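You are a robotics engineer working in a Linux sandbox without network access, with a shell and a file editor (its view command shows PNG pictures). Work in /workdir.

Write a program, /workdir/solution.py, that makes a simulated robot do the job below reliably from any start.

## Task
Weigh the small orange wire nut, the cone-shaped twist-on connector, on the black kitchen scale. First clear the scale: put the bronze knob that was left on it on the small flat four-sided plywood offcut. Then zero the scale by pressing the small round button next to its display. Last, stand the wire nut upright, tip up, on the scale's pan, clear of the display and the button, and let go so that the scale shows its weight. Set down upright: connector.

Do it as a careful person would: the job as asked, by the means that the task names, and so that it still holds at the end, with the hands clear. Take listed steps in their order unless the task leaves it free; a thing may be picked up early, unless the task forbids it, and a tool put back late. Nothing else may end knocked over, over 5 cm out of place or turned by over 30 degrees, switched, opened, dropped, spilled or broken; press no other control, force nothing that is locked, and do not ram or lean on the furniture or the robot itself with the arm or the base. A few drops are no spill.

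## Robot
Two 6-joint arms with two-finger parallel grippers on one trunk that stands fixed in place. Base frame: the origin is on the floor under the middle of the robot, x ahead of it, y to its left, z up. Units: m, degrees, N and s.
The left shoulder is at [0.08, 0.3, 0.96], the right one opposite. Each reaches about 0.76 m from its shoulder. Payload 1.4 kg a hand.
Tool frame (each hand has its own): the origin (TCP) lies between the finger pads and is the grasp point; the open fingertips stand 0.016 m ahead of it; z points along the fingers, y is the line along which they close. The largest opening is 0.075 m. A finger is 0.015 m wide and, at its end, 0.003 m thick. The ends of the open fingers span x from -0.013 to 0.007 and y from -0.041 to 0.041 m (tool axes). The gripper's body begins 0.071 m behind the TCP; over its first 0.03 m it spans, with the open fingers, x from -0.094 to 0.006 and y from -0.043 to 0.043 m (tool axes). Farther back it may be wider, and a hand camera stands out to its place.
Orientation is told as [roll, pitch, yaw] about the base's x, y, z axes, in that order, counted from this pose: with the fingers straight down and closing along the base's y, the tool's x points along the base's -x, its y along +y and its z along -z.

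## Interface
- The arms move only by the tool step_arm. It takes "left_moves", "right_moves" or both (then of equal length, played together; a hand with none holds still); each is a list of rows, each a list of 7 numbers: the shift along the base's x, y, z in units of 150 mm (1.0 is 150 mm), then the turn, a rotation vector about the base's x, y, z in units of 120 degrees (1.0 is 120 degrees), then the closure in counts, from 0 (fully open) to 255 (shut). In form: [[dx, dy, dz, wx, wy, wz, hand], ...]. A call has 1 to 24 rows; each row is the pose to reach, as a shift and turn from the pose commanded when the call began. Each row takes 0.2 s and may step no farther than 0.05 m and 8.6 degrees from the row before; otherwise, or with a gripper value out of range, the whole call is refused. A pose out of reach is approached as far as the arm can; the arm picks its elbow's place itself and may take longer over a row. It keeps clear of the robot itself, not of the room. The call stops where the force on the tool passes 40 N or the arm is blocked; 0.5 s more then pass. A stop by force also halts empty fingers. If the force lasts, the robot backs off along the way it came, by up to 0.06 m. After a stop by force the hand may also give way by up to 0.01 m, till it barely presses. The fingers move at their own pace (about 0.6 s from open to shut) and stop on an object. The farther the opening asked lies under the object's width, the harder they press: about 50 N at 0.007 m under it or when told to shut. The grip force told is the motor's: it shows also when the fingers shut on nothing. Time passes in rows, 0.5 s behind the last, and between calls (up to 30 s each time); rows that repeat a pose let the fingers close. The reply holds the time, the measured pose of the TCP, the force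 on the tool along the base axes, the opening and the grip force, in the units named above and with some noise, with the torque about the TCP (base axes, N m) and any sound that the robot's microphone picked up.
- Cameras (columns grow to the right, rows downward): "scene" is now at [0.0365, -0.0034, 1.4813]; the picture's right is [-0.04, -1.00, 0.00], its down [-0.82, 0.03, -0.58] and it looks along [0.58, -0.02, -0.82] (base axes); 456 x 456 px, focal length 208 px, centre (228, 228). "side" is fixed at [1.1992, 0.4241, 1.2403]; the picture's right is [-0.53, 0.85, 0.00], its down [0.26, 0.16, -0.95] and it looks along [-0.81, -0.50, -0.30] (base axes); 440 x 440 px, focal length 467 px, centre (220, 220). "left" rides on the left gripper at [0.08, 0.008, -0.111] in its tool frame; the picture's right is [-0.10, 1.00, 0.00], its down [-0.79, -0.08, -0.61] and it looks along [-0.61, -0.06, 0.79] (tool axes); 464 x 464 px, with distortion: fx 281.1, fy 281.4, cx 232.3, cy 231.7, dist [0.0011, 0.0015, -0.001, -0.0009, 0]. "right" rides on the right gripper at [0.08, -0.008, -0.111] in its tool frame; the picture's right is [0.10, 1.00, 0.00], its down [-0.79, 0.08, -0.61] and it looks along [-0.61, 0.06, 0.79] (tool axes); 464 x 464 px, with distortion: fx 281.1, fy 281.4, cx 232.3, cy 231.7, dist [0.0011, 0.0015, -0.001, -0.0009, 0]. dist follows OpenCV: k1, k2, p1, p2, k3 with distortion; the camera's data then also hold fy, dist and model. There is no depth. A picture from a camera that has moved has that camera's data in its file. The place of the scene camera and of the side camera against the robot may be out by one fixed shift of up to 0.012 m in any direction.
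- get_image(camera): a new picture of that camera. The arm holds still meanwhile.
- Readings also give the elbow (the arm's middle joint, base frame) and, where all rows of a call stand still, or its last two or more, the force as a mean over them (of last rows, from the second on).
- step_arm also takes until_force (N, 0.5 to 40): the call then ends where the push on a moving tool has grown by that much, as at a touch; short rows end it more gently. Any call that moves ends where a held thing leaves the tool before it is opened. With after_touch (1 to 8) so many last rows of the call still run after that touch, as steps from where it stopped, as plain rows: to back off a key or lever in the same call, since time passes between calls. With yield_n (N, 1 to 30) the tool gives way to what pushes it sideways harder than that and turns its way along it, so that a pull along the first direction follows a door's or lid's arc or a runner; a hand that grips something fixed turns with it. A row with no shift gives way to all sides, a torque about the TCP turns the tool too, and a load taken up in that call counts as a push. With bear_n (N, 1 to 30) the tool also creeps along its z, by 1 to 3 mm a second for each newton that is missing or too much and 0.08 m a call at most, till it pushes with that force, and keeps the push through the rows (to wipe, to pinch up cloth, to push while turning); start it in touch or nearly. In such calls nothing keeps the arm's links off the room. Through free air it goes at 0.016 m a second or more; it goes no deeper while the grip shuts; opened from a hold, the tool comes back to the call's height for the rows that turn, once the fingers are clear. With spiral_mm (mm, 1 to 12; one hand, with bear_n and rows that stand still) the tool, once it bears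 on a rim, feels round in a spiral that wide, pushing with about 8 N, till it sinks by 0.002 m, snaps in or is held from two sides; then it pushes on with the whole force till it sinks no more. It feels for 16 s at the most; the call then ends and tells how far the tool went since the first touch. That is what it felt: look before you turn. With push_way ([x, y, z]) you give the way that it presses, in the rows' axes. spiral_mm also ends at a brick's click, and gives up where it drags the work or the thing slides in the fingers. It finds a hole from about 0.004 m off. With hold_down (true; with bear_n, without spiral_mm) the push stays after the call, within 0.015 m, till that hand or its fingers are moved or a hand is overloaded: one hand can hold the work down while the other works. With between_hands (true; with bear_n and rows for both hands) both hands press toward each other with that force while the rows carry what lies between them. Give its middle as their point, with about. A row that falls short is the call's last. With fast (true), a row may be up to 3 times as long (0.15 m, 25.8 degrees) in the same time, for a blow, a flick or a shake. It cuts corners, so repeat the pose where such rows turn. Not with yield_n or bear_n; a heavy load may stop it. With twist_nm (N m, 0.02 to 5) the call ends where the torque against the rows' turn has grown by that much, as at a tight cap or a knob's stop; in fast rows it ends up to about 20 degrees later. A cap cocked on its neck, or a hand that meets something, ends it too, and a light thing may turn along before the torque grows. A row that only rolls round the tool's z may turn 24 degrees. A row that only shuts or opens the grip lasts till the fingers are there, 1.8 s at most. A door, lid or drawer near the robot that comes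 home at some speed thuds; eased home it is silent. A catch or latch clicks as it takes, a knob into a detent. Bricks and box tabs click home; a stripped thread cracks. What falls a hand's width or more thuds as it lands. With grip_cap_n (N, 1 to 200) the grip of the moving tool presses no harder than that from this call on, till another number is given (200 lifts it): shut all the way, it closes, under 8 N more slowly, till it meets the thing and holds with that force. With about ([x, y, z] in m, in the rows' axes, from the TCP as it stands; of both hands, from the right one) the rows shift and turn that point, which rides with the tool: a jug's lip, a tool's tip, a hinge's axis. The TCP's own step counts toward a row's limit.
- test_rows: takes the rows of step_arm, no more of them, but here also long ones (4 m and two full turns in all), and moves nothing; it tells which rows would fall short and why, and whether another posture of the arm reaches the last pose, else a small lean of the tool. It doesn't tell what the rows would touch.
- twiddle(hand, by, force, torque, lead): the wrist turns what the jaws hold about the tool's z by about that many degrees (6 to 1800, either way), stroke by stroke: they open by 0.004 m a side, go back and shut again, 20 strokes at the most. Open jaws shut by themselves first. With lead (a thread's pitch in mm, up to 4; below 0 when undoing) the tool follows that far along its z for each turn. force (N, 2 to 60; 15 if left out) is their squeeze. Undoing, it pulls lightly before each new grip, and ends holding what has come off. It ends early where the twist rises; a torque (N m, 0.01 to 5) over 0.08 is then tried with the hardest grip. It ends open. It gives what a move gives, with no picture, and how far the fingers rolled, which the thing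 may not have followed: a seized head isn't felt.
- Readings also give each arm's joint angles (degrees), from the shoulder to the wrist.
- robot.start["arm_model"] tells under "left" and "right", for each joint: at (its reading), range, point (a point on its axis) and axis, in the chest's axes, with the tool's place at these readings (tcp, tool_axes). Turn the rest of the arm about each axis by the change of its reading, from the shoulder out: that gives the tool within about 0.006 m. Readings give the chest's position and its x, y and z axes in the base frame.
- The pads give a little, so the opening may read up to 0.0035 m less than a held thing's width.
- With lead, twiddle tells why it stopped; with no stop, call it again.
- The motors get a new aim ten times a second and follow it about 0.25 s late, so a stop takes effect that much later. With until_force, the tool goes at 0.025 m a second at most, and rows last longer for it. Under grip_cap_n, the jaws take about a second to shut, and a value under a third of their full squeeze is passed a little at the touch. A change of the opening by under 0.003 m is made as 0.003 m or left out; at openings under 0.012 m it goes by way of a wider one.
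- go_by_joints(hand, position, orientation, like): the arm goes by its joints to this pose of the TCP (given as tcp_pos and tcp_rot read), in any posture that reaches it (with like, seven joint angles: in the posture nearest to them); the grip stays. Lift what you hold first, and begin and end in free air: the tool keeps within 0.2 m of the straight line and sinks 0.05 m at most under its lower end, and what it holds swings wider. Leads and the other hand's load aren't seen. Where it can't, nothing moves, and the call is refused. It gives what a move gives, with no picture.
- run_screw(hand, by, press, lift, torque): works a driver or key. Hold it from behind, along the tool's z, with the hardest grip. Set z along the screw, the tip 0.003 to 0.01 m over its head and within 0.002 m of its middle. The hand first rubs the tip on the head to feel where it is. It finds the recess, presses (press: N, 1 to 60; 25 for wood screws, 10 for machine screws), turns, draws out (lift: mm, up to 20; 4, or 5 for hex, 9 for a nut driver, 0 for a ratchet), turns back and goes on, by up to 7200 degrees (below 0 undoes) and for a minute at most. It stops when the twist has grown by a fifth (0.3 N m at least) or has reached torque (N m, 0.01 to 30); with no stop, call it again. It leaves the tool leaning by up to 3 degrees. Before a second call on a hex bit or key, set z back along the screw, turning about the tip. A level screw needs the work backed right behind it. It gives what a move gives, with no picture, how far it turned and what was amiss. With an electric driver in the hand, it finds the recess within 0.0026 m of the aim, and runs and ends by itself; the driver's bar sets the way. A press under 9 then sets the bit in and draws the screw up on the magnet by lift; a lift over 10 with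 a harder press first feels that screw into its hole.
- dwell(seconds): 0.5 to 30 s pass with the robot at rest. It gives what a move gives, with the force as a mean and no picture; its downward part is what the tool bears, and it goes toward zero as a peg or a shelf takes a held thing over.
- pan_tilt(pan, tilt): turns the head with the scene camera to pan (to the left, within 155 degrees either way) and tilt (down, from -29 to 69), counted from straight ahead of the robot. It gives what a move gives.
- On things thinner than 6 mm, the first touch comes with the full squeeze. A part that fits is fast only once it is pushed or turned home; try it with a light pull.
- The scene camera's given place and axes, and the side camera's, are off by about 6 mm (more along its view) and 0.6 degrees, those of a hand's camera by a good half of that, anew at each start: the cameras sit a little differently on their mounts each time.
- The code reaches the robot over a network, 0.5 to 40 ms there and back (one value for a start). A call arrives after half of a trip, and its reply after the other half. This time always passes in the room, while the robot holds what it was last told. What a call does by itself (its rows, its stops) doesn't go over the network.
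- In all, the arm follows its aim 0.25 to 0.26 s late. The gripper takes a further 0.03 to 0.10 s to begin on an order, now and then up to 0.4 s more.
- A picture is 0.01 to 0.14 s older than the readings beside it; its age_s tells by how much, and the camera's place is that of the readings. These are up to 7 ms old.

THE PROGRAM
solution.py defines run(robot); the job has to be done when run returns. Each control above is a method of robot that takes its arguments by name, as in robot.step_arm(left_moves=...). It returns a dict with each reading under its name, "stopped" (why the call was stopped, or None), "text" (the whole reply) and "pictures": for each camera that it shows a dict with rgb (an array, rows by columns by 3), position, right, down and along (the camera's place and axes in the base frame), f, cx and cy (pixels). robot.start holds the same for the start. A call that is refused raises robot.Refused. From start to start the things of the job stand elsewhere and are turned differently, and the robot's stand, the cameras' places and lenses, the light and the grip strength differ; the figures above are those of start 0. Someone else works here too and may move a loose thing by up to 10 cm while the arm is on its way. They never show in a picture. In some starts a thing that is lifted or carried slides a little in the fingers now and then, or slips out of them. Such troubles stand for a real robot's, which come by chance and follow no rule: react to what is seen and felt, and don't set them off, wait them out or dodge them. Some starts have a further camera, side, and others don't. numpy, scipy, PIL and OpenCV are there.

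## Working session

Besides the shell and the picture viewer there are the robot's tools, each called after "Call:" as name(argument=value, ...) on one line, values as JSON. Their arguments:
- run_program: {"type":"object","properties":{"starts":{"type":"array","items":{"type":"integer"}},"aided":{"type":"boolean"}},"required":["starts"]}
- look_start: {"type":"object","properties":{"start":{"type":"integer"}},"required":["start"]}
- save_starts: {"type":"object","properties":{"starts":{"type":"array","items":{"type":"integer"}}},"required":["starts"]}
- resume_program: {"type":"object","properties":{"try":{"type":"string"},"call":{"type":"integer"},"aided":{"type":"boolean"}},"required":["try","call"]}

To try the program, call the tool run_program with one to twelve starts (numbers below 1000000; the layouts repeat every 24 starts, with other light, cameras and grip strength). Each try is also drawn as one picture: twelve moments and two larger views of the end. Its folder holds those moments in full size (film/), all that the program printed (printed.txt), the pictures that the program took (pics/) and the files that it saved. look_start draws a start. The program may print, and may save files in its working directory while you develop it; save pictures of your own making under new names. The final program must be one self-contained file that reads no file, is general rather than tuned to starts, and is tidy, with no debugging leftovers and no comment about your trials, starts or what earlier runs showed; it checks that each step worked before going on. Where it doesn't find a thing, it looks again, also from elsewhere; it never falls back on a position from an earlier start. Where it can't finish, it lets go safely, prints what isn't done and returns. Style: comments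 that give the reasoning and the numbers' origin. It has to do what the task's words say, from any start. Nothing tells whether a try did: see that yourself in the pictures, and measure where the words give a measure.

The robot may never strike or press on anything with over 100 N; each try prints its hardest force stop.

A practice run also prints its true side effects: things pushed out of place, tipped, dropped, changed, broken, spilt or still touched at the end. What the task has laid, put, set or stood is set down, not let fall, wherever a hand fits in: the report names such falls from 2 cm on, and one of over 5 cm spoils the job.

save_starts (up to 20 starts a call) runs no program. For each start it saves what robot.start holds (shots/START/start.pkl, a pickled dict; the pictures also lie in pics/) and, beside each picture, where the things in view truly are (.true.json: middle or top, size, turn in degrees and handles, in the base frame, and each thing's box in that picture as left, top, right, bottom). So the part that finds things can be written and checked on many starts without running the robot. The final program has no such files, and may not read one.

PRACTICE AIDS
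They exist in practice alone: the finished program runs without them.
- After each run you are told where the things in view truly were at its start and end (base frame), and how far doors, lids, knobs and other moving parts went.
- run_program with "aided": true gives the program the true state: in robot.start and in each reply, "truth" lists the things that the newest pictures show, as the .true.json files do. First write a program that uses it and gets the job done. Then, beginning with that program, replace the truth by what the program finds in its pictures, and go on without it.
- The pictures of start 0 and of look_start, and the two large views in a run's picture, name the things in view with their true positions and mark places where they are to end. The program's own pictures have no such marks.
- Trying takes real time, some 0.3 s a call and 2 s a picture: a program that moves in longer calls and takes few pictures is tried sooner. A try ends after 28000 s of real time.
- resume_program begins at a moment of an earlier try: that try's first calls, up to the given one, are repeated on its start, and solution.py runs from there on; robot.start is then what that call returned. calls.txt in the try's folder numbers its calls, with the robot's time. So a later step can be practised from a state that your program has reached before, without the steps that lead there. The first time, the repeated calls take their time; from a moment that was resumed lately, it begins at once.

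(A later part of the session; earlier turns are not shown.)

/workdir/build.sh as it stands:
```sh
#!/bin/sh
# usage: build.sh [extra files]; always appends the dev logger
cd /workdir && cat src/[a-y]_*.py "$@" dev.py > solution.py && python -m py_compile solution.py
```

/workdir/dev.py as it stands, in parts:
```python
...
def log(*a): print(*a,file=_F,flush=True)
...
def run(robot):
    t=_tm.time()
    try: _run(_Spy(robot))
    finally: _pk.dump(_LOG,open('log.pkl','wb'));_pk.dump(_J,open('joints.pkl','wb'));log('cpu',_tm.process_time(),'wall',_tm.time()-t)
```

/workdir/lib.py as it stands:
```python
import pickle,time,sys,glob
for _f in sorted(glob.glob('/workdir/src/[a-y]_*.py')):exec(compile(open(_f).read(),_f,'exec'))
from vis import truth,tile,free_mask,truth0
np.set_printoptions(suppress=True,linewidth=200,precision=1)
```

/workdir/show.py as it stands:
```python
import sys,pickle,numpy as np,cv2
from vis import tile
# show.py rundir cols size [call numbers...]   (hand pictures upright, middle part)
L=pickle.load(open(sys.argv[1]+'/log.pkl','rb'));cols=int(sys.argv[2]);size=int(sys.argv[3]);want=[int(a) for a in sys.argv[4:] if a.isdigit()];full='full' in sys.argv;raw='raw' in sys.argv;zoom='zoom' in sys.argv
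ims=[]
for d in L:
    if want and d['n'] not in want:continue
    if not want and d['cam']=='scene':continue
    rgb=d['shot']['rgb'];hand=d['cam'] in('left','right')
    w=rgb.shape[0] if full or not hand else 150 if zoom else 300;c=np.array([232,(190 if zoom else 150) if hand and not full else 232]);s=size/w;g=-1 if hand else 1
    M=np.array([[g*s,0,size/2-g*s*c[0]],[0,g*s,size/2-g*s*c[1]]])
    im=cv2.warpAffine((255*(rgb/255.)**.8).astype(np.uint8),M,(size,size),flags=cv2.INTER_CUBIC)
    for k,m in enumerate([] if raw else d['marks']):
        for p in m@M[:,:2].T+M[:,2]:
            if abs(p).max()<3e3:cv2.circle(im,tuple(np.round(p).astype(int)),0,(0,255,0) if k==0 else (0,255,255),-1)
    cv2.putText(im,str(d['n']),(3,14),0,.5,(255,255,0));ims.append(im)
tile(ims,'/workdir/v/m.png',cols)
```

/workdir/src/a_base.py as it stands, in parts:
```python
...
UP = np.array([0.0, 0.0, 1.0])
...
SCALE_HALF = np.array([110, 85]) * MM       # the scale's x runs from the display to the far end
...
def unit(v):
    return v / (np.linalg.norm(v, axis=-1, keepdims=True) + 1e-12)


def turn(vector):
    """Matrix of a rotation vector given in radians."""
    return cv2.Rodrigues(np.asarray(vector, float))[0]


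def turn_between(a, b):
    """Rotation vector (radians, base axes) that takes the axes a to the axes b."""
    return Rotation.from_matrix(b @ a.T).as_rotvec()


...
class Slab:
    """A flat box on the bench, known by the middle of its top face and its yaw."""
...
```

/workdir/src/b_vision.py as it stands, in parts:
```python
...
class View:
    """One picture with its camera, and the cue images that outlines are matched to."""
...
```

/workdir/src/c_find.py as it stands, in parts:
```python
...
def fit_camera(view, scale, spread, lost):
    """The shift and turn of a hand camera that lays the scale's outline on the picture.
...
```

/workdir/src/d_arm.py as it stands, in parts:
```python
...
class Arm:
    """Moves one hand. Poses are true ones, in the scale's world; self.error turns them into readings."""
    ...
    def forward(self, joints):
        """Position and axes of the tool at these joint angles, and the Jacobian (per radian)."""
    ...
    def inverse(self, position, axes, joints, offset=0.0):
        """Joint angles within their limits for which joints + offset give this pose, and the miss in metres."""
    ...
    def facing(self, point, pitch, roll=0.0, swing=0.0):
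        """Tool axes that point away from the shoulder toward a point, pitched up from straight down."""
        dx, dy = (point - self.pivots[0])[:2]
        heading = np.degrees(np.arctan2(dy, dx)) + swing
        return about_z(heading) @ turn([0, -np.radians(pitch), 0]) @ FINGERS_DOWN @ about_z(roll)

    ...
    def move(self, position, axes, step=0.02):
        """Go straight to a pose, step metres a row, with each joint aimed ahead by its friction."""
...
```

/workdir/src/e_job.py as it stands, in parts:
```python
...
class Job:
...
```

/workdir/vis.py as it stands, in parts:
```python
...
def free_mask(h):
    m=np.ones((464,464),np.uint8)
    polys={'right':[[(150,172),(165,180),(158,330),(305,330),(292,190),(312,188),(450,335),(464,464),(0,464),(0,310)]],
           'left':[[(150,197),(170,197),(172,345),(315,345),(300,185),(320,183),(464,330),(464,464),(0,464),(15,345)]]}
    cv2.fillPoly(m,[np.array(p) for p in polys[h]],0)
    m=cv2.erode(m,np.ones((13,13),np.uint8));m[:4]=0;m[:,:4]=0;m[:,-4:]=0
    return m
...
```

```bash
cd /workdir; python show.py runs/009_start0 3 464 90 93 96 full; cp v/m.png v/a.png; python show.py runs/009_start1 3 464 82 86 88 full; python - <<'E'
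import cv2,numpy as np
cv2.imwrite('v/m.png',np.r_[cv2.imread('v/a.png'),cv2.imread('v/m.png')])
E
grep -n "" runs/009_start1/dev.txt | sed -n 88,118p | cut -c1-150
```

```text
88:   track nut [550.2 168.4 879.3] m 0.71 ERR [0.8 1.8 0.4]
89:reach 71 l [545.9 169.6 904.4] err [-1  0 -1] elbow 101 Fz 2.1 gap 35.2
90:look 72 l tcp [545.3 169.6 902.9] corr [-1.1  7.1  8.3] [ 0.  -2.4 -0.5] m 0.23 n 80 gap 35.2
91:   track nut [550.5 167.9 879.7] m 0.75 ERR [1.1 1.3 0.8]
92:== place left ('pitch 49 beta 0', array([645.3,   5. , 897.4]))
93:== carry 
94:  TRUTH 74 nut [542. 160. 922.] tilt 0 yaw -177.0
95:reach 74 l [544.4 169.9 931.7] err [ 1  0 -2] elbow 97 Fz -2.0 gap 12.0
96:look 75 l tcp [545.8 169.6 928.3] corr [-1.2  6.9  7.1] [ 0.1 -2.3 -0.6] m 0.43 n 84 gap 12.0
97:   track nut [552.  167.1 908.1] m 0.67 ERR [ 1.8  1.5 -0.8]
98:  TRUTH 76 nut [636.  -1. 928.] tilt 3 yaw 172.0
99:reach 76 l [638.5   8.5 931.3] err [0 0 1] elbow 28 Fz 2.7 gap 12.0
100:look 77 l tcp [642.2   5.5 934.8] corr [ 2.7  4.  10.1] [-0.8 -2.8 -0.8] m 0.61 n 120 gap 12.0
101:   track nut [648.5   1.3 914.9] m 0.69 ERR [ 4.7 -2.3 -0. ]
102:  TRUTH 78 nut [632.   1. 911.] tilt 0 yaw 172.0
103:reach 79 l [638.7   8.3 921.5] err [ 1 -2  2] [0 0 2] elbow 34 Fz 1.3 gap 12.0
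104:  TRUTH 80 nut [634.   0. 911.] tilt 1 yaw 172.0
105:reach 81 l [638.7   8.3 914.5] err [ 4 -1  8] [ 4 -3  8] elbow 38 Fz 2.8 gap 12.0
106:look 82 l tcp [642.9   5.6 922.6] corr [ 2.6  4.3 10.4] [-0.7 -2.7 -0.7] m 0.13 n 114 gap 12.0
107:== release 
108:look 86 l tcp [ 526.3   65.2 1010.3] corr [0.9 4.1 6.8] [-0.8 -2.6 -0.8] m 0.22 n 152 gap 34.0
109:   spot nut [702.5 -27.6 898.2] m 0.37 ERR [ 60.3 -31.3   1.3]
110:look 88 l tcp [ 515.8   18.6 1019.8] corr [-1.4  2.6  5.4] [-0.8 -2.  -0.7] m 0.78 n 164 gap 34.0
111:   spot nut [643.1   3.4 898.8] m 0.32 ERR [ 0.7 -0.6  1.9]
112:look 90 l tcp [ 558.9   99.6 1020.8] corr [0.5 5.8 5.8] [-0.4 -2.7 -0.5] m 0.81 n 164 gap 34.0
113:   spot nut [641.2   3.2 898.4] m 0.37 ERR [-1.1 -0.9  1.6]
114:== park 
115:== park 
116:cpu 18.607492737 wall 235.35032057762146
```

View /workdir/v/m.png

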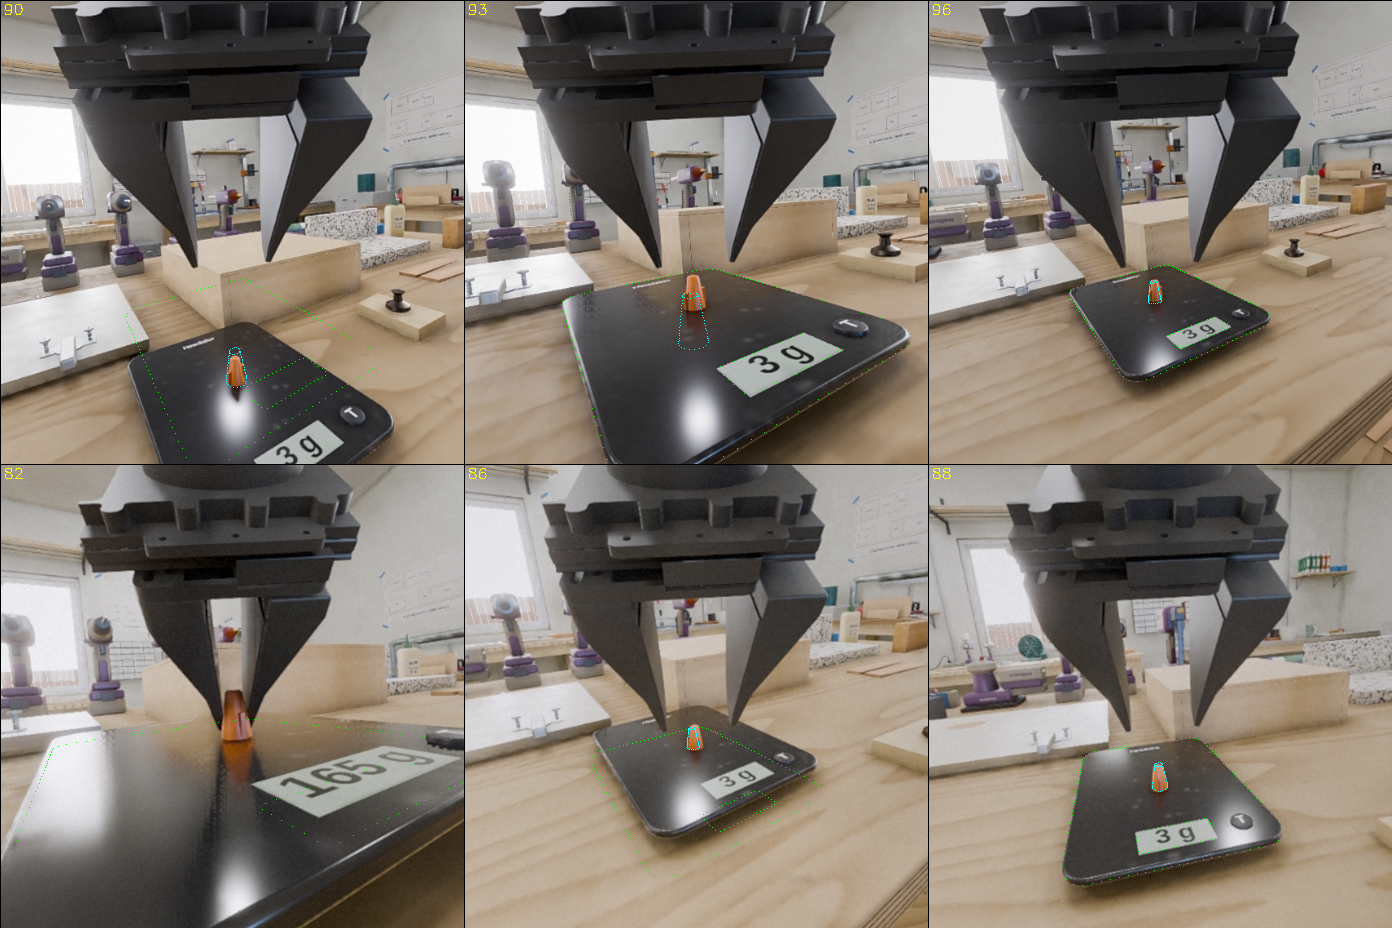

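```bash
cd /workdir; tail -14 runs/009_start0/calls.txt | cut -c1-200; python - <<'E'
from lib import *
for run,ns in(('009_start0',(86,90,93,96,47,49)),('009_start1',(77,82,86,88,90))):
    L=pickle.load(open(f'runs/{run}/log.pkl','rb'));J=pickle.load(open(f'runs/{run}/joints.pkl','rb'))
    for d in L:
        if d['n'] in ns:
            s=d['shot'];print(d['n'],s.get('age_s'),np.array(s['position'])*1e3,d['eye']*1e3,np.round(s['along'],3).tolist(),list(s.keys()) if d['n']==47 else '')
            j=[j for j in J if j['n']==d['n']-1][0];print('    rows',len(j['path']),'q0',j['q0'],'q',j['q'],'aim',j['path'][-1],j['t'])
E
```

```text
85 113.7 s step_arm
86 113.7 s get_image
87 115.2 s step_arm
88 116.8 s step_arm
89 118.5 s step_arm
90 118.5 s get_image
91 120.8 s step_arm
92 122.6 s step_arm
93 122.6 s get_image
94 124.2 s step_arm
95 125.8 s step_arm
96 125.8 s get_image
97 129.6 s step_arm
98 130.5 s step_arm
47 0.017 [ 393.5 -299.5 1055. ] [ 403.5 -286.9 1073.5] [0.964, 0.143, -0.225] ['position', 'right', 'down', 'along', 'f', 'cx', 'cy', 'fy', 'dist', 'model', 'age_s', 'rgb']
    rows 6 q0 [ 3.3 32.9 83.3  4.8 90.4 -4. ] q [ 3.2 16.8 82.2 41.5 90.9 -4. ] aim [ 3.  15.8 82.1 41.6 91.1 -4.1] 60.5
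49 0.037 [ 429.5 -126.2 1053.6] [ 435.  -113.8 1071.9] [0.819, 0.526, -0.228] 
    rows 9 q0 [ 3.1 16.3 82.8 41.3 90.8 -4. ] q [27.6 37.  52.6 51.  91.  -4. ] aim [27.8 37.4 52.4 51.3 91.1 -4.2] 63.8
86 0.029 [529.8  60.5 938.1] [541.1  74.4 946.6] [0.876, -0.482, -0.004] 
    rows 3 q0 [27.7 60.8 36.2 31.1 91.3  2.4] q [27.5 60.8 36.6 30.4 90.9  2.2] aim [27.5 61.6 36.9 30.7 90.9  2. ] 113.7
90 0.026 [ 418.1  116.1 1062.2] [ 429.1  129.3 1072.2] [0.862, -0.476, -0.175] 
    rows 6 q0 [27.5 64.1 20.9 42.7 91.   1.9] q [27.7 32.7 57.2 47.8 90.9  2.5] aim [27.9 32.4 57.8 47.1 90.9  2.8] 118.5
93 0.03 [463.4  91.6 982. ] [475.2 106.7 992.3] [0.875, -0.482, -0.051] 
    rows 6 q0 [27.7 32.7 57.7 47.8 90.8  2.5] q [27.8 38.6 66.3 25.8 91.1  2.5] aim [28.  39.4 66.6 25.1 91.4  2.7] 122.6
96 0.026 [ 359.6  142.9 1057.7] [ 369.6  158.7 1068.7] [0.863, -0.476, -0.168] 
    rows 5 q0 [27.8 39.1 55.7 35.7 91.1  2.5] q [28.2 15.6 82.8 39.  91.4  2.8] aim [28.5 14.8 83.5 39.  91.7  3.2] 125.8
77 0.111 [521.5  68.9 941.5] [520.8  77.5 943.6] [0.864, -0.495, -0.095] 
    rows 17 q0 [15.7 24.6 96.5 14.9 90.2  1.4] q [27.2 64.5 28.4 40.2 89.9  1.4] aim [27.4 64.6 29.6 39.5 90.   1. ] 104.5
82 0.135 [521.7  68.1 926.5] [520.9  76.8 929.1] [0.868, -0.49, -0.076] 
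    rows 4 q0 [27.1 61.2 38.3 32.7 90.4  1.3] q [27.3 61.5 37.8 32.8 90.5  1.3] aim [27.4 62.4 37.8 34.4 90.8  1.4] 109.4
86 0.112 [ 412.3  125.5 1046.1] [ 408.5  134.6 1046.4] [0.833, -0.475, -0.284] 
    rows 6 q0 [27.2 66.8 16.9 47.1 90.8  1.4] q [27.2 34.7 58.3 51.2 90.3  1.2] aim [27.5 34.6 55.4 52.5 90.2  1.3] 114.2
88 0.116 [ 387.6   37.3 1052.8] [ 380.6   43.5 1052.8] [0.954, -0.158, -0.253] 
    rows 4 q0 [27.2 34.7 58.3 51.2 90.3  1.2] q [ 35.6  43.1  41.9  61.5 108.2  23.4] aim [ 35.7  43.8  41.1  61.9 108.3  23.8] 116.4
90 0.126 [ 473.5  194.1 1053.1] [ 470.5  204.9 1053.7] [0.626, -0.738, -0.251] 
    rows 6 q0 [ 35.6  43.2  41.6  61.7 108.3  23.5] q [ 18.8  43.5  41.   61.6  72.5 -21. ] aim [ 18.6  44.6  39.5  62.6  72.2 -21.5] 119.6
```

```bash
cd /workdir; cat >> lib.py <<'E'
def load(run):
    return pickle.load(open(f'/workdir/runs/{run}/log.pkl','rb'))
def view_of(d):
    v=View(d['shot']);v.eye,v.axes=d['eye'],d['axes'];v.free=np.unpackbits(d['free'])[:464*464].reshape(464,464)
    return v,Slab(d['scale'][0],d['scale'][1],SCALE_HALF)
class _R: pass
def arms(st=0):
    r=_R();r.start=pickle.load(open(f'/workdir/shots/{st}/start.pkl','rb'));return Arm(r,'left'),Arm(r,'right')
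E
python - <<'E'
from lib import *
for run,ns in(('009_start0',(90,)),('009_start1',(82,86,))):
    L=load(run);J=pickle.load(open(f'runs/{run}/joints.pkl','rb'));A=arms(int(run[-1]))[0]
    for d in L:
        if d['n'] in ns:
            v,sc=view_of(d)
            x,_,m,n=fit_camera(v,sc,np.diag([.03,.03,.03,.12,.12,.12])**2,True)
            print(run,d['n'],x[:3]*1e3,np.degrees(x[3:]),m,n)
            v0=View(d['shot']);ax=turn(x[3:])@v0.axes@A.lens_axes.T;p=v0.eye+x[:3]-ax@A.lens
            j=[j for j in J if j['n']==d['n']-1][0]
            print(' implied',A.inverse(p,ax,j['q'])[0],'read',j['q']);print(j['path'])
E
ls runs/009_start0 runs/009_start0/pics | head -30
```

```text
009_start0 90 [ 7.8 -3.7 24.2] [-1.8 -4.3  0.1] 0.8752883665464545 119
 implied [27.7 33.1 50.9 49.1 91.3  2.3] read [27.7 32.7 57.2 47.8 90.9  2.5]
[[27.7 53.1 37.2 38.8 90.9  2.3]
 [27.7 46.6 45.1 39.7 90.9  2.4]
 [27.8 41.3 50.6 41.5 90.9  2.5]
 [27.9 36.6 54.7 44.1 90.9  2.7]
 [27.9 32.4 57.8 47.1 90.9  2.8]
 [27.9 32.4 57.8 47.1 90.9  2.8]]
009_start1 82 [-52.4 -26.2  49.7] [-1.   0.1 -0. ] 0.2699970539830683 115
 implied [32.2 48.8 50.  32.9 93.6  5.3] read [27.3 61.5 37.8 32.8 90.5  1.3]
[[27.3 62.  38.  33.5 90.7  1.4]
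 [27.4 62.2 37.9 33.9 90.8  1.4]
 [27.4 62.4 37.8 34.4 90.8  1.4]
 [27.4 62.4 37.8 34.4 90.8  1.4]]
009_start1 86 [-7.6  3.2 -8.6] [1.7 2.4 0.4] 0.7801800356834269 148
 implied [27.3 34.5 61.  51.7 91.   1.5] read [27.2 34.7 58.3 51.2 90.3  1.2]
[[27.4 54.6 35.3 42.5 90.5  1.4]
 [27.4 48.3 43.1 43.9 90.4  1.4]
 [27.4 43.1 48.5 46.1 90.3  1.4]
 [27.5 38.6 52.4 49.1 90.3  1.3]
 [27.5 34.6 55.4 52.5 90.2  1.3]
 [27.5 34.6 55.4 52.5 90.2  1.3]]
runs/009_start0:
calls.txt
dev.txt
film
film.png
joints.pkl
log.pkl
pics
printed.txt
solution.py

runs/009_start0/pics:
000_left.json
000_left.png
000_right.json
000_right.png
000_scene.json
000_scene.png
000_side.json
000_side.png
007_scene.json
007_scene.png
010_right.json
010_right.png
013_right.json
013_right.png
015_right.json
015_right.png
019_right.json
019_right.png
```

```bash
cd /workdir; cat > exp4.py <<'E'
import time
def trace(arm,tag,n=12,dt=.07):
    out=[arm.joints-arm.aim_joints];ts=[arm.reply['t']]
    for i in range(n):
        time.sleep(dt);r=arm.robot.get_image(camera=arm.side);v=View(r['pictures'][arm.side]);ra=v.axes@arm.lens_axes.T
        out.append(arm.inverse(v.eye-ra@arm.lens,ra,arm.joints)[0]-arm.aim_joints)
    o=np.array(out);log(tag,'q',arm.joints,list(r.keys())[:6])
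    for j in(1,2,3):log('   j',j+1,np.round(o[:,j],2).tolist())
def run(robot):
    job=Job(robot);L=job.left;t=np.array([.655,.01,.94])
    a=L.facing(t,49);b=L.facing(t,40);ov=t-.125*unit(b[:,2]*[1,1,0])+.1*UP
    L.move(t+.05*UP,a,.02);trace(L,'in',8)
    L.move(ov,b,.03);trace(L,'out fast')
    L.move(t+.02*UP,a,.02);trace(L,'in2',8)
    L.move(t+.008*UP,a,.008);trace(L,'down12',8)
    L.move(t+.014*UP,a,.008);trace(L,'up6',8)
    L.move(ov,b,.01);trace(L,'out slow',8)
E
./build.sh exp4.py; python - <<'E'
from lib import *
np.set_printoptions(precision=2)
for run in('009_start0','009_start4'):
    J=pickle.load(open(f'runs/{run}/joints.pkl','rb'))
    for j in J[4:42]:
        print(j['n'],j['side'][0],len(j['path']),'elb %.0f'%j['q'][2],'lead0',(j['a0']-j['q0'])[1:4],'dAim',(j['path'][-1]-j['a0'])[1:4],'dq',(j['q']-j['q0'])[1:4],'lead',(j['path'][-1]-j['q'])[1:4])
    break
E
```

```text
11 r 9 elb 53 lead0 [-0.58  0.22 -0.65] dAim [ 19.1  -27.14   9.49] dq [ 17.97 -26.69   8.78] lead [ 0.55 -0.24  0.07]
13 r 4 elb 53 lead0 [ 1.27 -1.36  0.42] dAim [0. 0. 0.] dq [ 1.04 -1.06  0.15] lead [ 0.23 -0.29  0.27]
14 r 10 elb 17 lead0 [ 0.23 -0.29  0.27] dAim [ 34.17 -38.27 -15.47] dq [ 32.06 -35.81 -16.77] lead [ 2.34 -2.75  1.58]
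16 r 5 elb 36 lead0 [ 5.87 -9.82  5.08] dAim [ -8.69  20.83 -13.04] dq [-2.21 11.78 -8.39] lead [-0.6  -0.77  0.43]
17 r 2 elb 35 lead0 [-0.6  -0.77  0.43] dAim [ 0.03 -1.02  0.63] dq [ 0.07 -0.49  0.35] lead [-0.65 -1.3   0.7 ]
18 r 2 elb 34 lead0 [-0.65 -1.3   0.7 ] dAim [-0.06 -0.48  0.25] dq [-0.01 -1.71  1.04] lead [-0.69 -0.07 -0.08]
20 r 4 elb 35 lead0 [ 0.58 -2.6   1.11] dAim [ 2.55  0.69 -2.11] dq [ 1.86 -0.98 -1.16] lead [ 1.28 -0.93  0.16]
21 r 2 elb 34 lead0 [ 1.28 -0.93  0.16] dAim [ 0.64 -0.54  0.42] dq [ 1.54 -1.53  0.7 ] lead [ 0.38  0.07 -0.11]
22 r 2 elb 35 lead0 [ 0.38  0.07 -0.11] dAim [-1.91  1.17 -0.42] dq [-0.55  1.22 -0.45] lead [-0.98  0.02 -0.08]
24 r 2 elb 33 lead0 [ 0.27 -2.45  1.08] dAim [-0.96 -1.02  0.6 ] dq [ 0.8  -3.99  2.1 ] lead [-1.5   0.52 -0.42]
25 r 2 elb 36 lead0 [-1.5   0.52 -0.42] dAim [-0.86  2.95 -1.49] dq [-1.23  2.64 -1.4 ] lead [-1.13  0.83 -0.51]
26 r 2 elb 37 lead0 [-1.13  0.83 -0.51] dAim [ 2.14  0.31 -0.09] dq [ 0.46  1.23 -0.62] lead [ 0.55 -0.08  0.01]
28 r 2 elb 36 lead0 [ 1.77 -2.51  1.24] dAim [ 0.75 -2.43  1.24] dq [ 1.71 -3.84  1.74] lead [ 0.81 -1.11  0.74]
29 r 2 elb 37 lead0 [ 0.81 -1.11  0.74] dAim [-2.4   2.75 -1.44] dq [-0.38  1.1  -0.36] lead [-1.21  0.55 -0.34]
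30 r 2 elb 38 lead0 [-1.21  0.55 -0.34] dAim [-0.58  0.29 -0.12] dq [-0.81  1.04 -0.65] lead [-0.99 -0.2   0.19]
32 r 4 elb 38 lead0 [ 0.22 -2.65  1.43] dAim [0. 0. 0.] dq [ 1.11 -2.62  1.69] lead [-0.89 -0.04 -0.26]
33 r 3 elb 34 lead0 [-0.89 -0.04 -0.26] dAim [ 2.2  -4.47  4.06] dq [ 0.67 -3.34  3.26] lead [ 0.64 -1.17  0.53]
34 r 2 elb 34 lead0 [ 0.64 -1.17  0.53] dAim [ 0.01 -0.93  0.33] dq [ 0.1  -0.7   0.42] lead [ 0.55 -1.4   0.44]
37 r 27 elb 86 lead0 [ 1.79 -3.89  1.63] dAim [-30.21  53.86 -24.48] dq [-27.29  49.68 -22.08] lead [-1.13  0.29 -0.76]
38 r 2 elb 86 lead0 [-1.13  0.29 -0.76] dAim [-0.5   0.03 -0.55] dq [-0.52  0.22 -0.59] lead [-1.11  0.1  -0.73]
40 r 3 elb 88 lead0 [-0.67 -0.66 -0.4 ] dAim [ 2.01  2.02 -1.93] dq [ 0.58  1.1  -1.54] lead [ 0.76  0.25 -0.79]
41 r 4 elb 89 lead0 [ 0.76  0.25 -0.79] dAim [ 0.65  0.81 -1.26] dq [ 0.48  0.84 -1.76] lead [ 0.93  0.23 -0.29]
42 r 2 elb 89 lead0 [ 0.93  0.23 -0.29] dAim [ 0.17 -0.02  0.03] dq [ 0.02  0.05 -0.14] lead [ 1.08  0.16 -0.12]
44 r 4 elb 89 lead0 [ 1.51 -0.63  0.23] dAim [0. 0. 0.] dq [ 0.46 -0.75  0.27] lead [ 1.06  0.12 -0.05]
45 r 5 elb 83 lead0 [ 1.06  0.12 -0.05] dAim [-4.5  -6.48  9.16] dq [-2.7  -5.65  8.45] lead [-0.74 -0.71  0.67]
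46 r 6 elb 82 lead0 [-0.74 -0.71  0.67] dAim [-16.35  -0.53  36.17] dq [-16.16  -1.14  36.68] lead [-0.94 -0.1   0.16]
48 r 9 elb 53 lead0 [-0.5  -0.73  0.35] dAim [ 21.57 -29.7    9.71] dq [ 20.66 -30.17   9.71] lead [ 0.41 -0.27  0.35]
50 r 4 elb 53 lead0 [ 1.2  -1.62  0.94] dAim [0. 0. 0.] dq [ 1.07 -1.41  0.64] lead [ 0.13 -0.22  0.31]
51 r 5 elb 35 lead0 [ 0.13 -0.22  0.31] dAim [ 16.64 -17.37   8.75] dq [ 16.23 -17.29   8.89] lead [ 0.53 -0.3   0.16]
53 r 3 elb 46 lead0 [ 1.5  -2.08  0.91] dAim [-4.38 12.15 -9.06] dq [-1.45  9.12 -7.22] lead [-1.43  0.96 -0.93]
54 r 2 elb 47 lead0 [-1.43  0.96 -0.93] dAim [-0.79  0.69 -0.71] dq [-0.85  1.14 -1.18] lead [-1.38  0.52 -0.45]
56 r 2 elb 45 lead0 [-0.53 -1.    0.19] dAim [ 2.32 -2.68  1.53] dq [ 1.33 -3.6   1.83] lead [ 0.46 -0.07 -0.12]
57 r 2 elb 47 lead0 [ 0.46 -0.07 -0.12] dAim [-1.26  1.23 -0.4 ] dq [-0.47  1.54 -0.94] lead [-0.34 -0.38  0.43]
59 r 6 elb 51 lead0 [ 0.43 -1.75  0.97] dAim [ 0.57  5.2  -4.51] dq [ 0.39  2.75 -2.7 ] lead [ 0.61  0.7  -0.84]
60 r 5 elb 34 lead0 [ 0.61  0.7  -0.84] dAim [  3.8  -18.32  14.64] dq [  3.26 -16.46  13.2 ] lead [ 1.15 -1.16  0.6 ]
61 r 14 elb 76 lead0 [ 1.15 -1.16  0.6 ] dAim [-38.32  42.62   2.46] dq [-37.39  41.26   3.41] lead [ 0.22  0.21 -0.35]
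64 l 16 elb 48 lead0 [ 0.38 -0.29  0.2 ] dAim [ 21.2  -23.51 -12.68] dq [ 20.57 -22.65 -13.42] lead [ 1.01 -1.16  0.95]
66 l 8 elb 70 lead0 [ 0.85 -0.86  0.77] dAim [-10.08  24.32 -16.51] dq [ -9.35  22.64 -15.15] lead [ 0.13  0.82 -0.6 ]
```

Call:
run_program(starts=[0], aided=true)

```text
start 0: the program ran to its end; ended at 27 s after 63 calls; force stops 0; side effects: none; picture: runs/010_start0/film.png
truly, at the start (base frame, m): bronze cabinet knob middle [0.658, 0.044, 0.911], turned 164.0 degrees; plywood offcut middle [0.658, -0.272, 0.889], turned 1.0 degrees; kitchen scale tare button middle [0.564, -0.055, 0.899], slid to -0.0 (shut 0.0, open 0.002); wire connector middle [0.701, 0.257, 0.892], turned 124.0 degrees; kitchen scale pan top [0.668, 0.0, 0.898], turned -90.0 degrees; shelf support clip middle [0.66, 0.26, 0.886], turned 90.0 degrees; kitchen scale middle [0.65, 0.0, 0.889], turned -90.0 degrees; cedar shim middle [0.71, -0.58, 0.883], turned 88.0 degrees; third hinge screw middle [0.83, 0.356, 0.912], slid to 0.0 (shut 0.0, open 0.014); cedar shim middle [0.76, -0.58, 0.883], turned 93.0 degrees
truly, at the end (base frame, m): bronze cabinet knob middle [0.662, 0.042, 0.911], turned 162.0 degrees; plywood offcut middle [0.658, -0.272, 0.889], turned 1.0 degrees; kitchen scale tare button middle [0.564, -0.055, 0.899], slid to -0.0 (shut 0.0, open 0.002); wire connector middle [0.701, 0.257, 0.892], turned 124.0 degrees; kitchen scale pan top [0.668, 0.0, 0.898], turned -90.0 degrees; kitchen scale middle [0.65, 0.0, 0.889], turned -90.0 degrees; shelf support clip middle [0.66, 0.26, 0.886], turned 90.0 degrees; first hinge screw middle [0.83, 0.116, 0.912], slid to 0.0 (shut 0.0, open 0.014); second hinge screw middle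 [0.83, 0.164, 0.912], slid to 0.0 (shut 0.0, open 0.014); cedar shim middle [0.71, -0.58, 0.883], turned 88.0 degrees; cedar shim middle [0.76, -0.58, 0.883], turned 93.0 degrees; vise crank handle middle [0.401, -0.88, 0.959], turned to 0.0 degrees (shut 0.0, open 2880.0); third hinge screw middle [0.83, 0.356, 0.912], slid to 0.0 (shut 0.0, open 0.014); vise sliding jaw middle [0.517, -0.88, 0.96], slid to 0.0 (shut 0.0, open 0.048)
truly, parts that move: kitchen scale tare button slides from 0 (shut) to 2 (open) mm: -0 at the start, -0 to -0 on the way, -0 at the end; third hinge screw slides from 0 (shut) to 14 (open) mm: 0 at the start, 0 to 0 on the way, 0 at the end; vise crank handle turns from 0 (shut) to 2880 (open) degrees: 0 at the start, 0 to 0 on the way, 0 at the end; first hinge screw slides from 0 (shut) to 14 (open) mm: 0 at the start, 0 to 0 on the way, 0 at the end; second hinge screw slides from 0 (shut) to 14 (open) mm: 0 at the start, 0 to 0 on the way, 0 at the end; vise sliding jaw slides from 0 (shut) to 48 (open) mm: 0 at the start, 0 to 0 on the way, 0 at the end
```

```bash
cd /workdir; grep -v TRUTH runs/010_start0/dev.txt | cut -c1-200; python - <<'E'
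from lib import *
np.set_printoptions(precision=2)
for st in (0,1,2,3,4,5,6,7):
    out=[]
    for A in arms(st):
        s=A.robot.start;v=View(s['pictures'][A.side]);p,a,_=A.forward(A.joints)
        out+=[a.T@(v.eye-p)*1e3,np.degrees(turn_between(a@A.lens_axes,v.axes)),A.joints-np.array(s[A.side+'_joint angles'])[A.used]]
    print(st,*out[:2],*out[3:5],'|',out[2],out[5])
E
```

```text
== park 
== park 
in q [26.  62.9 20.9 46.5 90.3  0. ] ['stopped', 'text', 'taken', 'truth', 'pictures']
   j 2 [-0.66, -0.17, -0.12, -0.18, -0.16, -0.15, -0.17, -0.17, -0.17]
   j 3 [0.61, -0.14, -0.36, -0.29, -0.36, -0.36, -0.33, -0.33, -0.32]
   j 4 [0.35, 0.63, 0.6, 0.56, 0.6, 0.6, 0.58, 0.58, 0.58]
out fast q [26.  36.4 47.9 55.8 89.8 -0.1] ['stopped', 'text', 'taken', 'truth', 'pictures']
   j 2 [0.51, 0.55, 0.55, 0.55, 0.56, 0.56, 0.55, 0.56, 0.57, 0.55, 0.58, 0.56, 0.56]
   j 3 [-1.03, -1.1, -1.13, -1.13, -1.12, -1.15, -1.12, -1.11, -1.16, -1.13, -0.72, -0.64, -0.65]
   j 4 [0.79, 0.82, 0.84, 0.84, 0.84, 0.86, 0.83, 0.83, 0.87, 0.84, 0.84, 0.81, 0.82]
in2 q [26.1 64.3 22.6 42.9 90.1 -0.2] ['stopped', 'text', 'taken', 'truth', 'pictures']
   j 2 [-9.42, -9.08, -9.1, -9.08, -9.11, -9.07, -9.16, -9.49, -9.29]
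   j 3 [17.88, 17.11, 17.06, 17.03, 17.08, 17.03, 17.23, 17.57, 17.02]
   j 4 [-9.2, -8.77, -8.77, -8.78, -8.81, -8.78, -8.87, -9.2, -9.02]
down12 q [25.8 66.8 18.6 44.  89.9  0. ] ['stopped', 'text', 'taken', 'truth', 'pictures']
   j 2 [0.38, 0.86, 0.83, 0.91, 0.8, 0.8, 0.78, 0.78, 0.91]
   j 3 [-1.42, -2.45, -2.45, -2.64, -2.42, -2.42, -2.38, -2.38, -2.68]
   j 4 [0.65, 1.07, 1.06, 1.16, 1.03, 1.03, 1.01, 1.01, 1.18]
up6 q [26.  65.3 21.6 44.1 90.2  0.1] ['stopped', 'text', 'taken', 'truth', 'pictures']
   j 2 [-0.41, 0.03, 0.04, 0.05, 0.06, 0.06, 0.04, 0.04, 0.04]
   j 3 [0.2, -0.69, -0.7, -0.72, -0.74, -0.74, -0.69, -0.69, -0.69]
   j 4 [-0.2, 0.32, 0.31, 0.32, 0.33, 0.33, 0.3, 0.3, 0.3]
out slow q [26.  36.6 49.3 54.8 90.1  0.1] ['stopped', 'text', 'taken', 'truth', 'pictures']
   j 2 [0.66, 0.81, 0.81, 0.8, 0.8, 0.8, 0.81, 0.81, 0.81]
   j 3 [0.39, 0.09, 0.09, 0.1, 0.1, 0.1, 0.06, 0.07, 0.07]
   j 4 [-0.18, 0.01, 0.01, 0.01, 0.0, 0.0, 0.03, 0.03, 0.02]
cpu 1.197578904 wall 65.51477885246277
0 [  79.91    7.82 -110.5 ] [-0.    0.02  0.02] [  82.37   -8.85 -110.24] [0.01 0.   0.02] | [ 0.06  0.03 -0.01 -0.03  0.   -0.03] [-0.03  0.05 -0.13  0.07  0.   -0.04]
1 [  80.06    7.54 -110.67] [-0.01 -0.    0.09] [  81.6    -8.57 -110.54] [-0.06  0.04  0.06] | [-0.02  0.01  0.04 -0.06 -0.   -0.02] [-0.04  0.01  0.07 -0.09 -0.    0.06]
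2 [  80.38    7.86 -110.57] [-0.07 -0.03  0.08] [  82.17   -6.86 -110.45] [-0.01  0.    0.13] | [ 0.1   0.1  -0.1   0.01 -0.    0.09] [ 0.    0.03  0.01 -0.04  0.    0.  ]
3 [  80.48    7.21 -110.49] [0.03 0.06 0.05] [  81.32   -7.06 -110.56] [-0.01  0.05  0.06] | [ 0.01  0.09 -0.06  0.07 -0.    0.01] [ 0.07  0.09 -0.15  0.05  0.    0.06]
4 [  79.76    7.88 -110.42] [0.01 0.02 0.04] [  80.94   -8.89 -110.78] [-0.07  0.03  0.02] | [-0.01 -0.05  0.11 -0.06  0.   -0.02] [-0.06 -0.05  0.13 -0.09 -0.01 -0.06]
5 [  80.      7.47 -110.45] [ 0.01  0.01 -0.1 ] [  81.81   -7.78 -110.5 ] [ 0.    0.04 -0.04] | [-0.01  0.01 -0.07  0.16 -0.01 -0.01] [ 0.02 -0.   -0.05  0.05  0.    0.03]
6 [  80.49    8.27 -110.67] [-0.06  0.14 -0.11] [  78.99   -9.08 -110.13] [-0.04  0.14 -0.06] | [ 0.02 -0.02  0.02 -0.09 -0.01  0.01] [-0.05 -0.02  0.09 -0.08 -0.    0.05]
7 [  80.37    8.17 -110.65] [-0.09  0.17  0.07] [  79.52   -8.61 -110.54] [-0.09  0.14  0.03] | [-0.02 -0.   -0.06  0.05 -0.   -0.01] [-0.02 -0.01 -0.01  0.   -0.01 -0.02]
```

```bash
cd /workdir; python - <<'E'
from lib import *
np.set_printoptions(precision=2)
L=load('010_start0');sc=Slab([.6583,.0094,.9145],0,SCALE_HALF)
from vis import free_mask
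for d in L:
    v=View(d['shot']);v.free=free_mask('left')
    x,_,m,n=fit_camera(v,sc,np.diag([.02,.02,.02,.07,.07,.07])**2,True)
    print(d['n'],d['shot']['age_s'],v.eye*1e3,x[:3]*1e3,np.degrees(x[3:]),'%.2f'%m)
E
```

```text
7 0.04 [523.   83.1 987.1] [ 5.94 17.35  5.67] [ 2.22  2.1  -0.45] 0.78
8 0.03 [523.5  83.1 987.7] [ 5.68 16.83  6.6 ] [ 2.12  1.88 -0.28] 0.78
9 0.02 [523.5  83.1 987.9] [ 6.12 17.15  6.57] [ 2.05  1.82 -0.44] 0.77
10 0.019 [523.5  83.1 988. ] [ 6.04 17.08  6.47] [ 2.05  1.82 -0.4 ] 0.79
11 0.043 [523.5  83.1 988. ] [ 6.05 17.07  6.44] [ 2.04  1.82 -0.39] 0.79
12 0.042 [523.5  83.1 988. ] [ 5.92 16.9   6.53] [ 2.07  1.82 -0.32] 0.77
13 0.032 [523.5  83.1 988. ] [ 5.89 16.89  6.56] [ 2.07  1.83 -0.31] 0.78
14 0.022 [523.5  83.1 988. ] [ 5.91 16.88  6.59] [ 2.08  1.83 -0.33] 0.78
16 0.046 [ 425.1  130.8 1077.1] [16.51 11.54 32.21] [ 0.22 -2.19 -0.53] 0.86
17 0.045 [ 425.1  130.8 1077.2] [15.87 12.17 29.74] [ 0.43 -1.65 -0.56] 0.86
18 0.045 [ 425.1  130.8 1077.2] [15.03 12.6  27.31] [ 0.63 -1.17 -0.54] 0.85
19 0.035 [ 425.1  130.8 1077.1] [14.21 12.82 25.17] [ 0.91 -0.66 -0.55] 0.85
20 0.035 [ 425.1  130.8 1077.2] [13.3  13.13 22.43] [ 1.12 -0.16 -0.51] 0.84
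21 0.024 [ 425.1  130.8 1077.2] [12.25 13.36 20.04] [ 1.32  0.32 -0.44] 0.84
22 0.034 [ 425.1  130.8 1077.1] [11.3  13.59 17.66] [ 1.56  0.79 -0.42] 0.82
23 0.024 [ 425.1  130.8 1077.2] [10.46 14.03 15.43] [ 1.8   1.36 -0.41] 0.82
24 0.047 [ 425.1  130.8 1077.2] [ 9.86 14.26 13.92] [ 1.97  1.68 -0.41] 0.83
25 0.046 [ 424.7  131.4 1075.4] [ 9.33 14.06 13.59] [ 1.95  1.77 -0.36] 0.81
26 0.036 [ 424.6  131.4 1075.2] [ 9.19 14.32 13.09] [ 1.98  1.89 -0.38] 0.84
27 0.036 [ 424.6  131.4 1075.2] [ 9.2  14.33 13.1 ] [ 1.97  1.89 -0.37] 0.83
29 0.025 [530.   79.1 969. ] [ 3.68 18.84 -7.09] [ 3.    4.39 -0.43] 0.52
30 0.024 [530.1  79.1 969.4] [ 4.5  18.46 -4.73] [ 2.76  3.87 -0.41] 0.53
31 0.014 [530.2  79.1 969.4] [ 5.78 18.56 -1.84] [ 2.58  3.44 -0.77] 0.55
32 0.047 [530.2  79.1 969.4] [ 6.34 18.41 -0.11] [ 2.43  3.1  -0.81] 0.57
33 0.037 [530.2  79.1 969.3] [ 7.18 18.2   2.4 ] [ 2.13  2.65 -0.84] 0.59
34 0.026 [530.1  79.1 969.2] [ 7.69 17.74  4.83] [ 1.99  1.96 -0.76] 0.61
35 0.026 [530.6  79.3 970.6] [ 7.89 17.26  6.1 ] [ 1.87  1.85 -0.75] 0.63
36 0.016 [530.9  78.9 971.3] [ 7.92 17.51  6.59] [ 1.79  1.75 -0.72] 0.62
38 0.018 [535.   78.8 965. ] [ 4.58 16.54  5.3 ] [ 1.86  1.66 -0.89] 0.58
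39 0.041 [534.9  78.5 965.3] [ 4.64 16.75  5.26] [ 1.83  1.67 -0.81] 0.59
40 0.041 [534.9  78.5 965.4] [ 4.68 16.77  5.16] [ 1.85  1.66 -0.85] 0.59
41 0.03 [534.9  78.5 965.4] [ 4.76 16.85  5.21] [ 1.86  1.68 -0.91] 0.58
42 0.03 [534.9  78.5 965.4] [ 4.78 16.87  5.2 ] [ 1.85  1.69 -0.92] 0.58
43 0.02 [534.9  78.5 965.4] [ 4.76 16.82  5.18] [ 1.86  1.67 -0.9 ] 0.57
44 0.043 [534.9  78.5 965.4] [ 4.71 16.79  5.19] [ 1.86  1.67 -0.87] 0.58
45 0.043 [534.9  78.5 965.5] [ 4.8  16.88  5.12] [ 1.86  1.69 -0.93] 0.59
47 0.036 [528.5  79.9 964.4] [ 7.31 17.49  5.64] [ 1.72  1.84 -0.82] 0.55
48 0.026 [528.5  79.8 964.3] [ 7.27 17.55  5.69] [ 1.7   1.83 -0.8 ] 0.56
49 0.015 [528.5  79.8 964.3] [ 7.21 17.51  5.68] [ 1.7   1.81 -0.78] 0.56
50 0.015 [528.5  79.8 964.3] [ 7.21 17.53  5.71] [ 1.71  1.79 -0.81] 0.56
51 0.038 [528.5  79.8 964.3] [ 7.29 17.57  5.73] [ 1.7   1.83 -0.84] 0.57
52 0.038 [528.5  79.8 964.3] [ 7.29 17.58  5.72] [ 1.69  1.85 -0.83] 0.56
53 0.027 [528.5  79.8 964.3] [ 7.19 17.48  5.65] [ 1.69  1.81 -0.77] 0.56
54 0.017 [528.5  79.8 964.3] [ 7.25 17.55  5.7 ] [ 1.69  1.84 -0.81] 0.57
56 0.022 [ 426.   130.4 1070.5] [ 9.39 14.27 12.73] [ 1.98  1.86 -0.55] 0.81
57 0.031 [ 426.   130.4 1070.5] [ 9.41 14.25 12.74] [ 1.98  1.86 -0.56] 0.82
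58 0.021 [ 426.   130.4 1070.5] [ 9.39 14.25 12.74] [ 1.98  1.87 -0.55] 0.81
59 0.021 [ 426.   130.4 1070.5] [ 9.36 14.23 12.71] [ 1.98  1.86 -0.54] 0.82
60 0.02 [ 426.   130.4 1070.5] [ 9.39 14.19 12.7 ] [ 1.98  1.86 -0.54] 0.82
61 0.043 [ 426.   130.4 1070.6] [ 9.3  14.16 12.7 ] [ 1.99  1.86 -0.53] 0.82
62 0.043 [ 426.   130.4 1070.6] [ 9.27 14.09 12.72] [ 2.01  1.85 -0.52] 0.82
63 0.033 [ 426.   130.4 1070.6] [ 9.34 14.12 12.69] [ 2.    1.86 -0.54] 0.83
```

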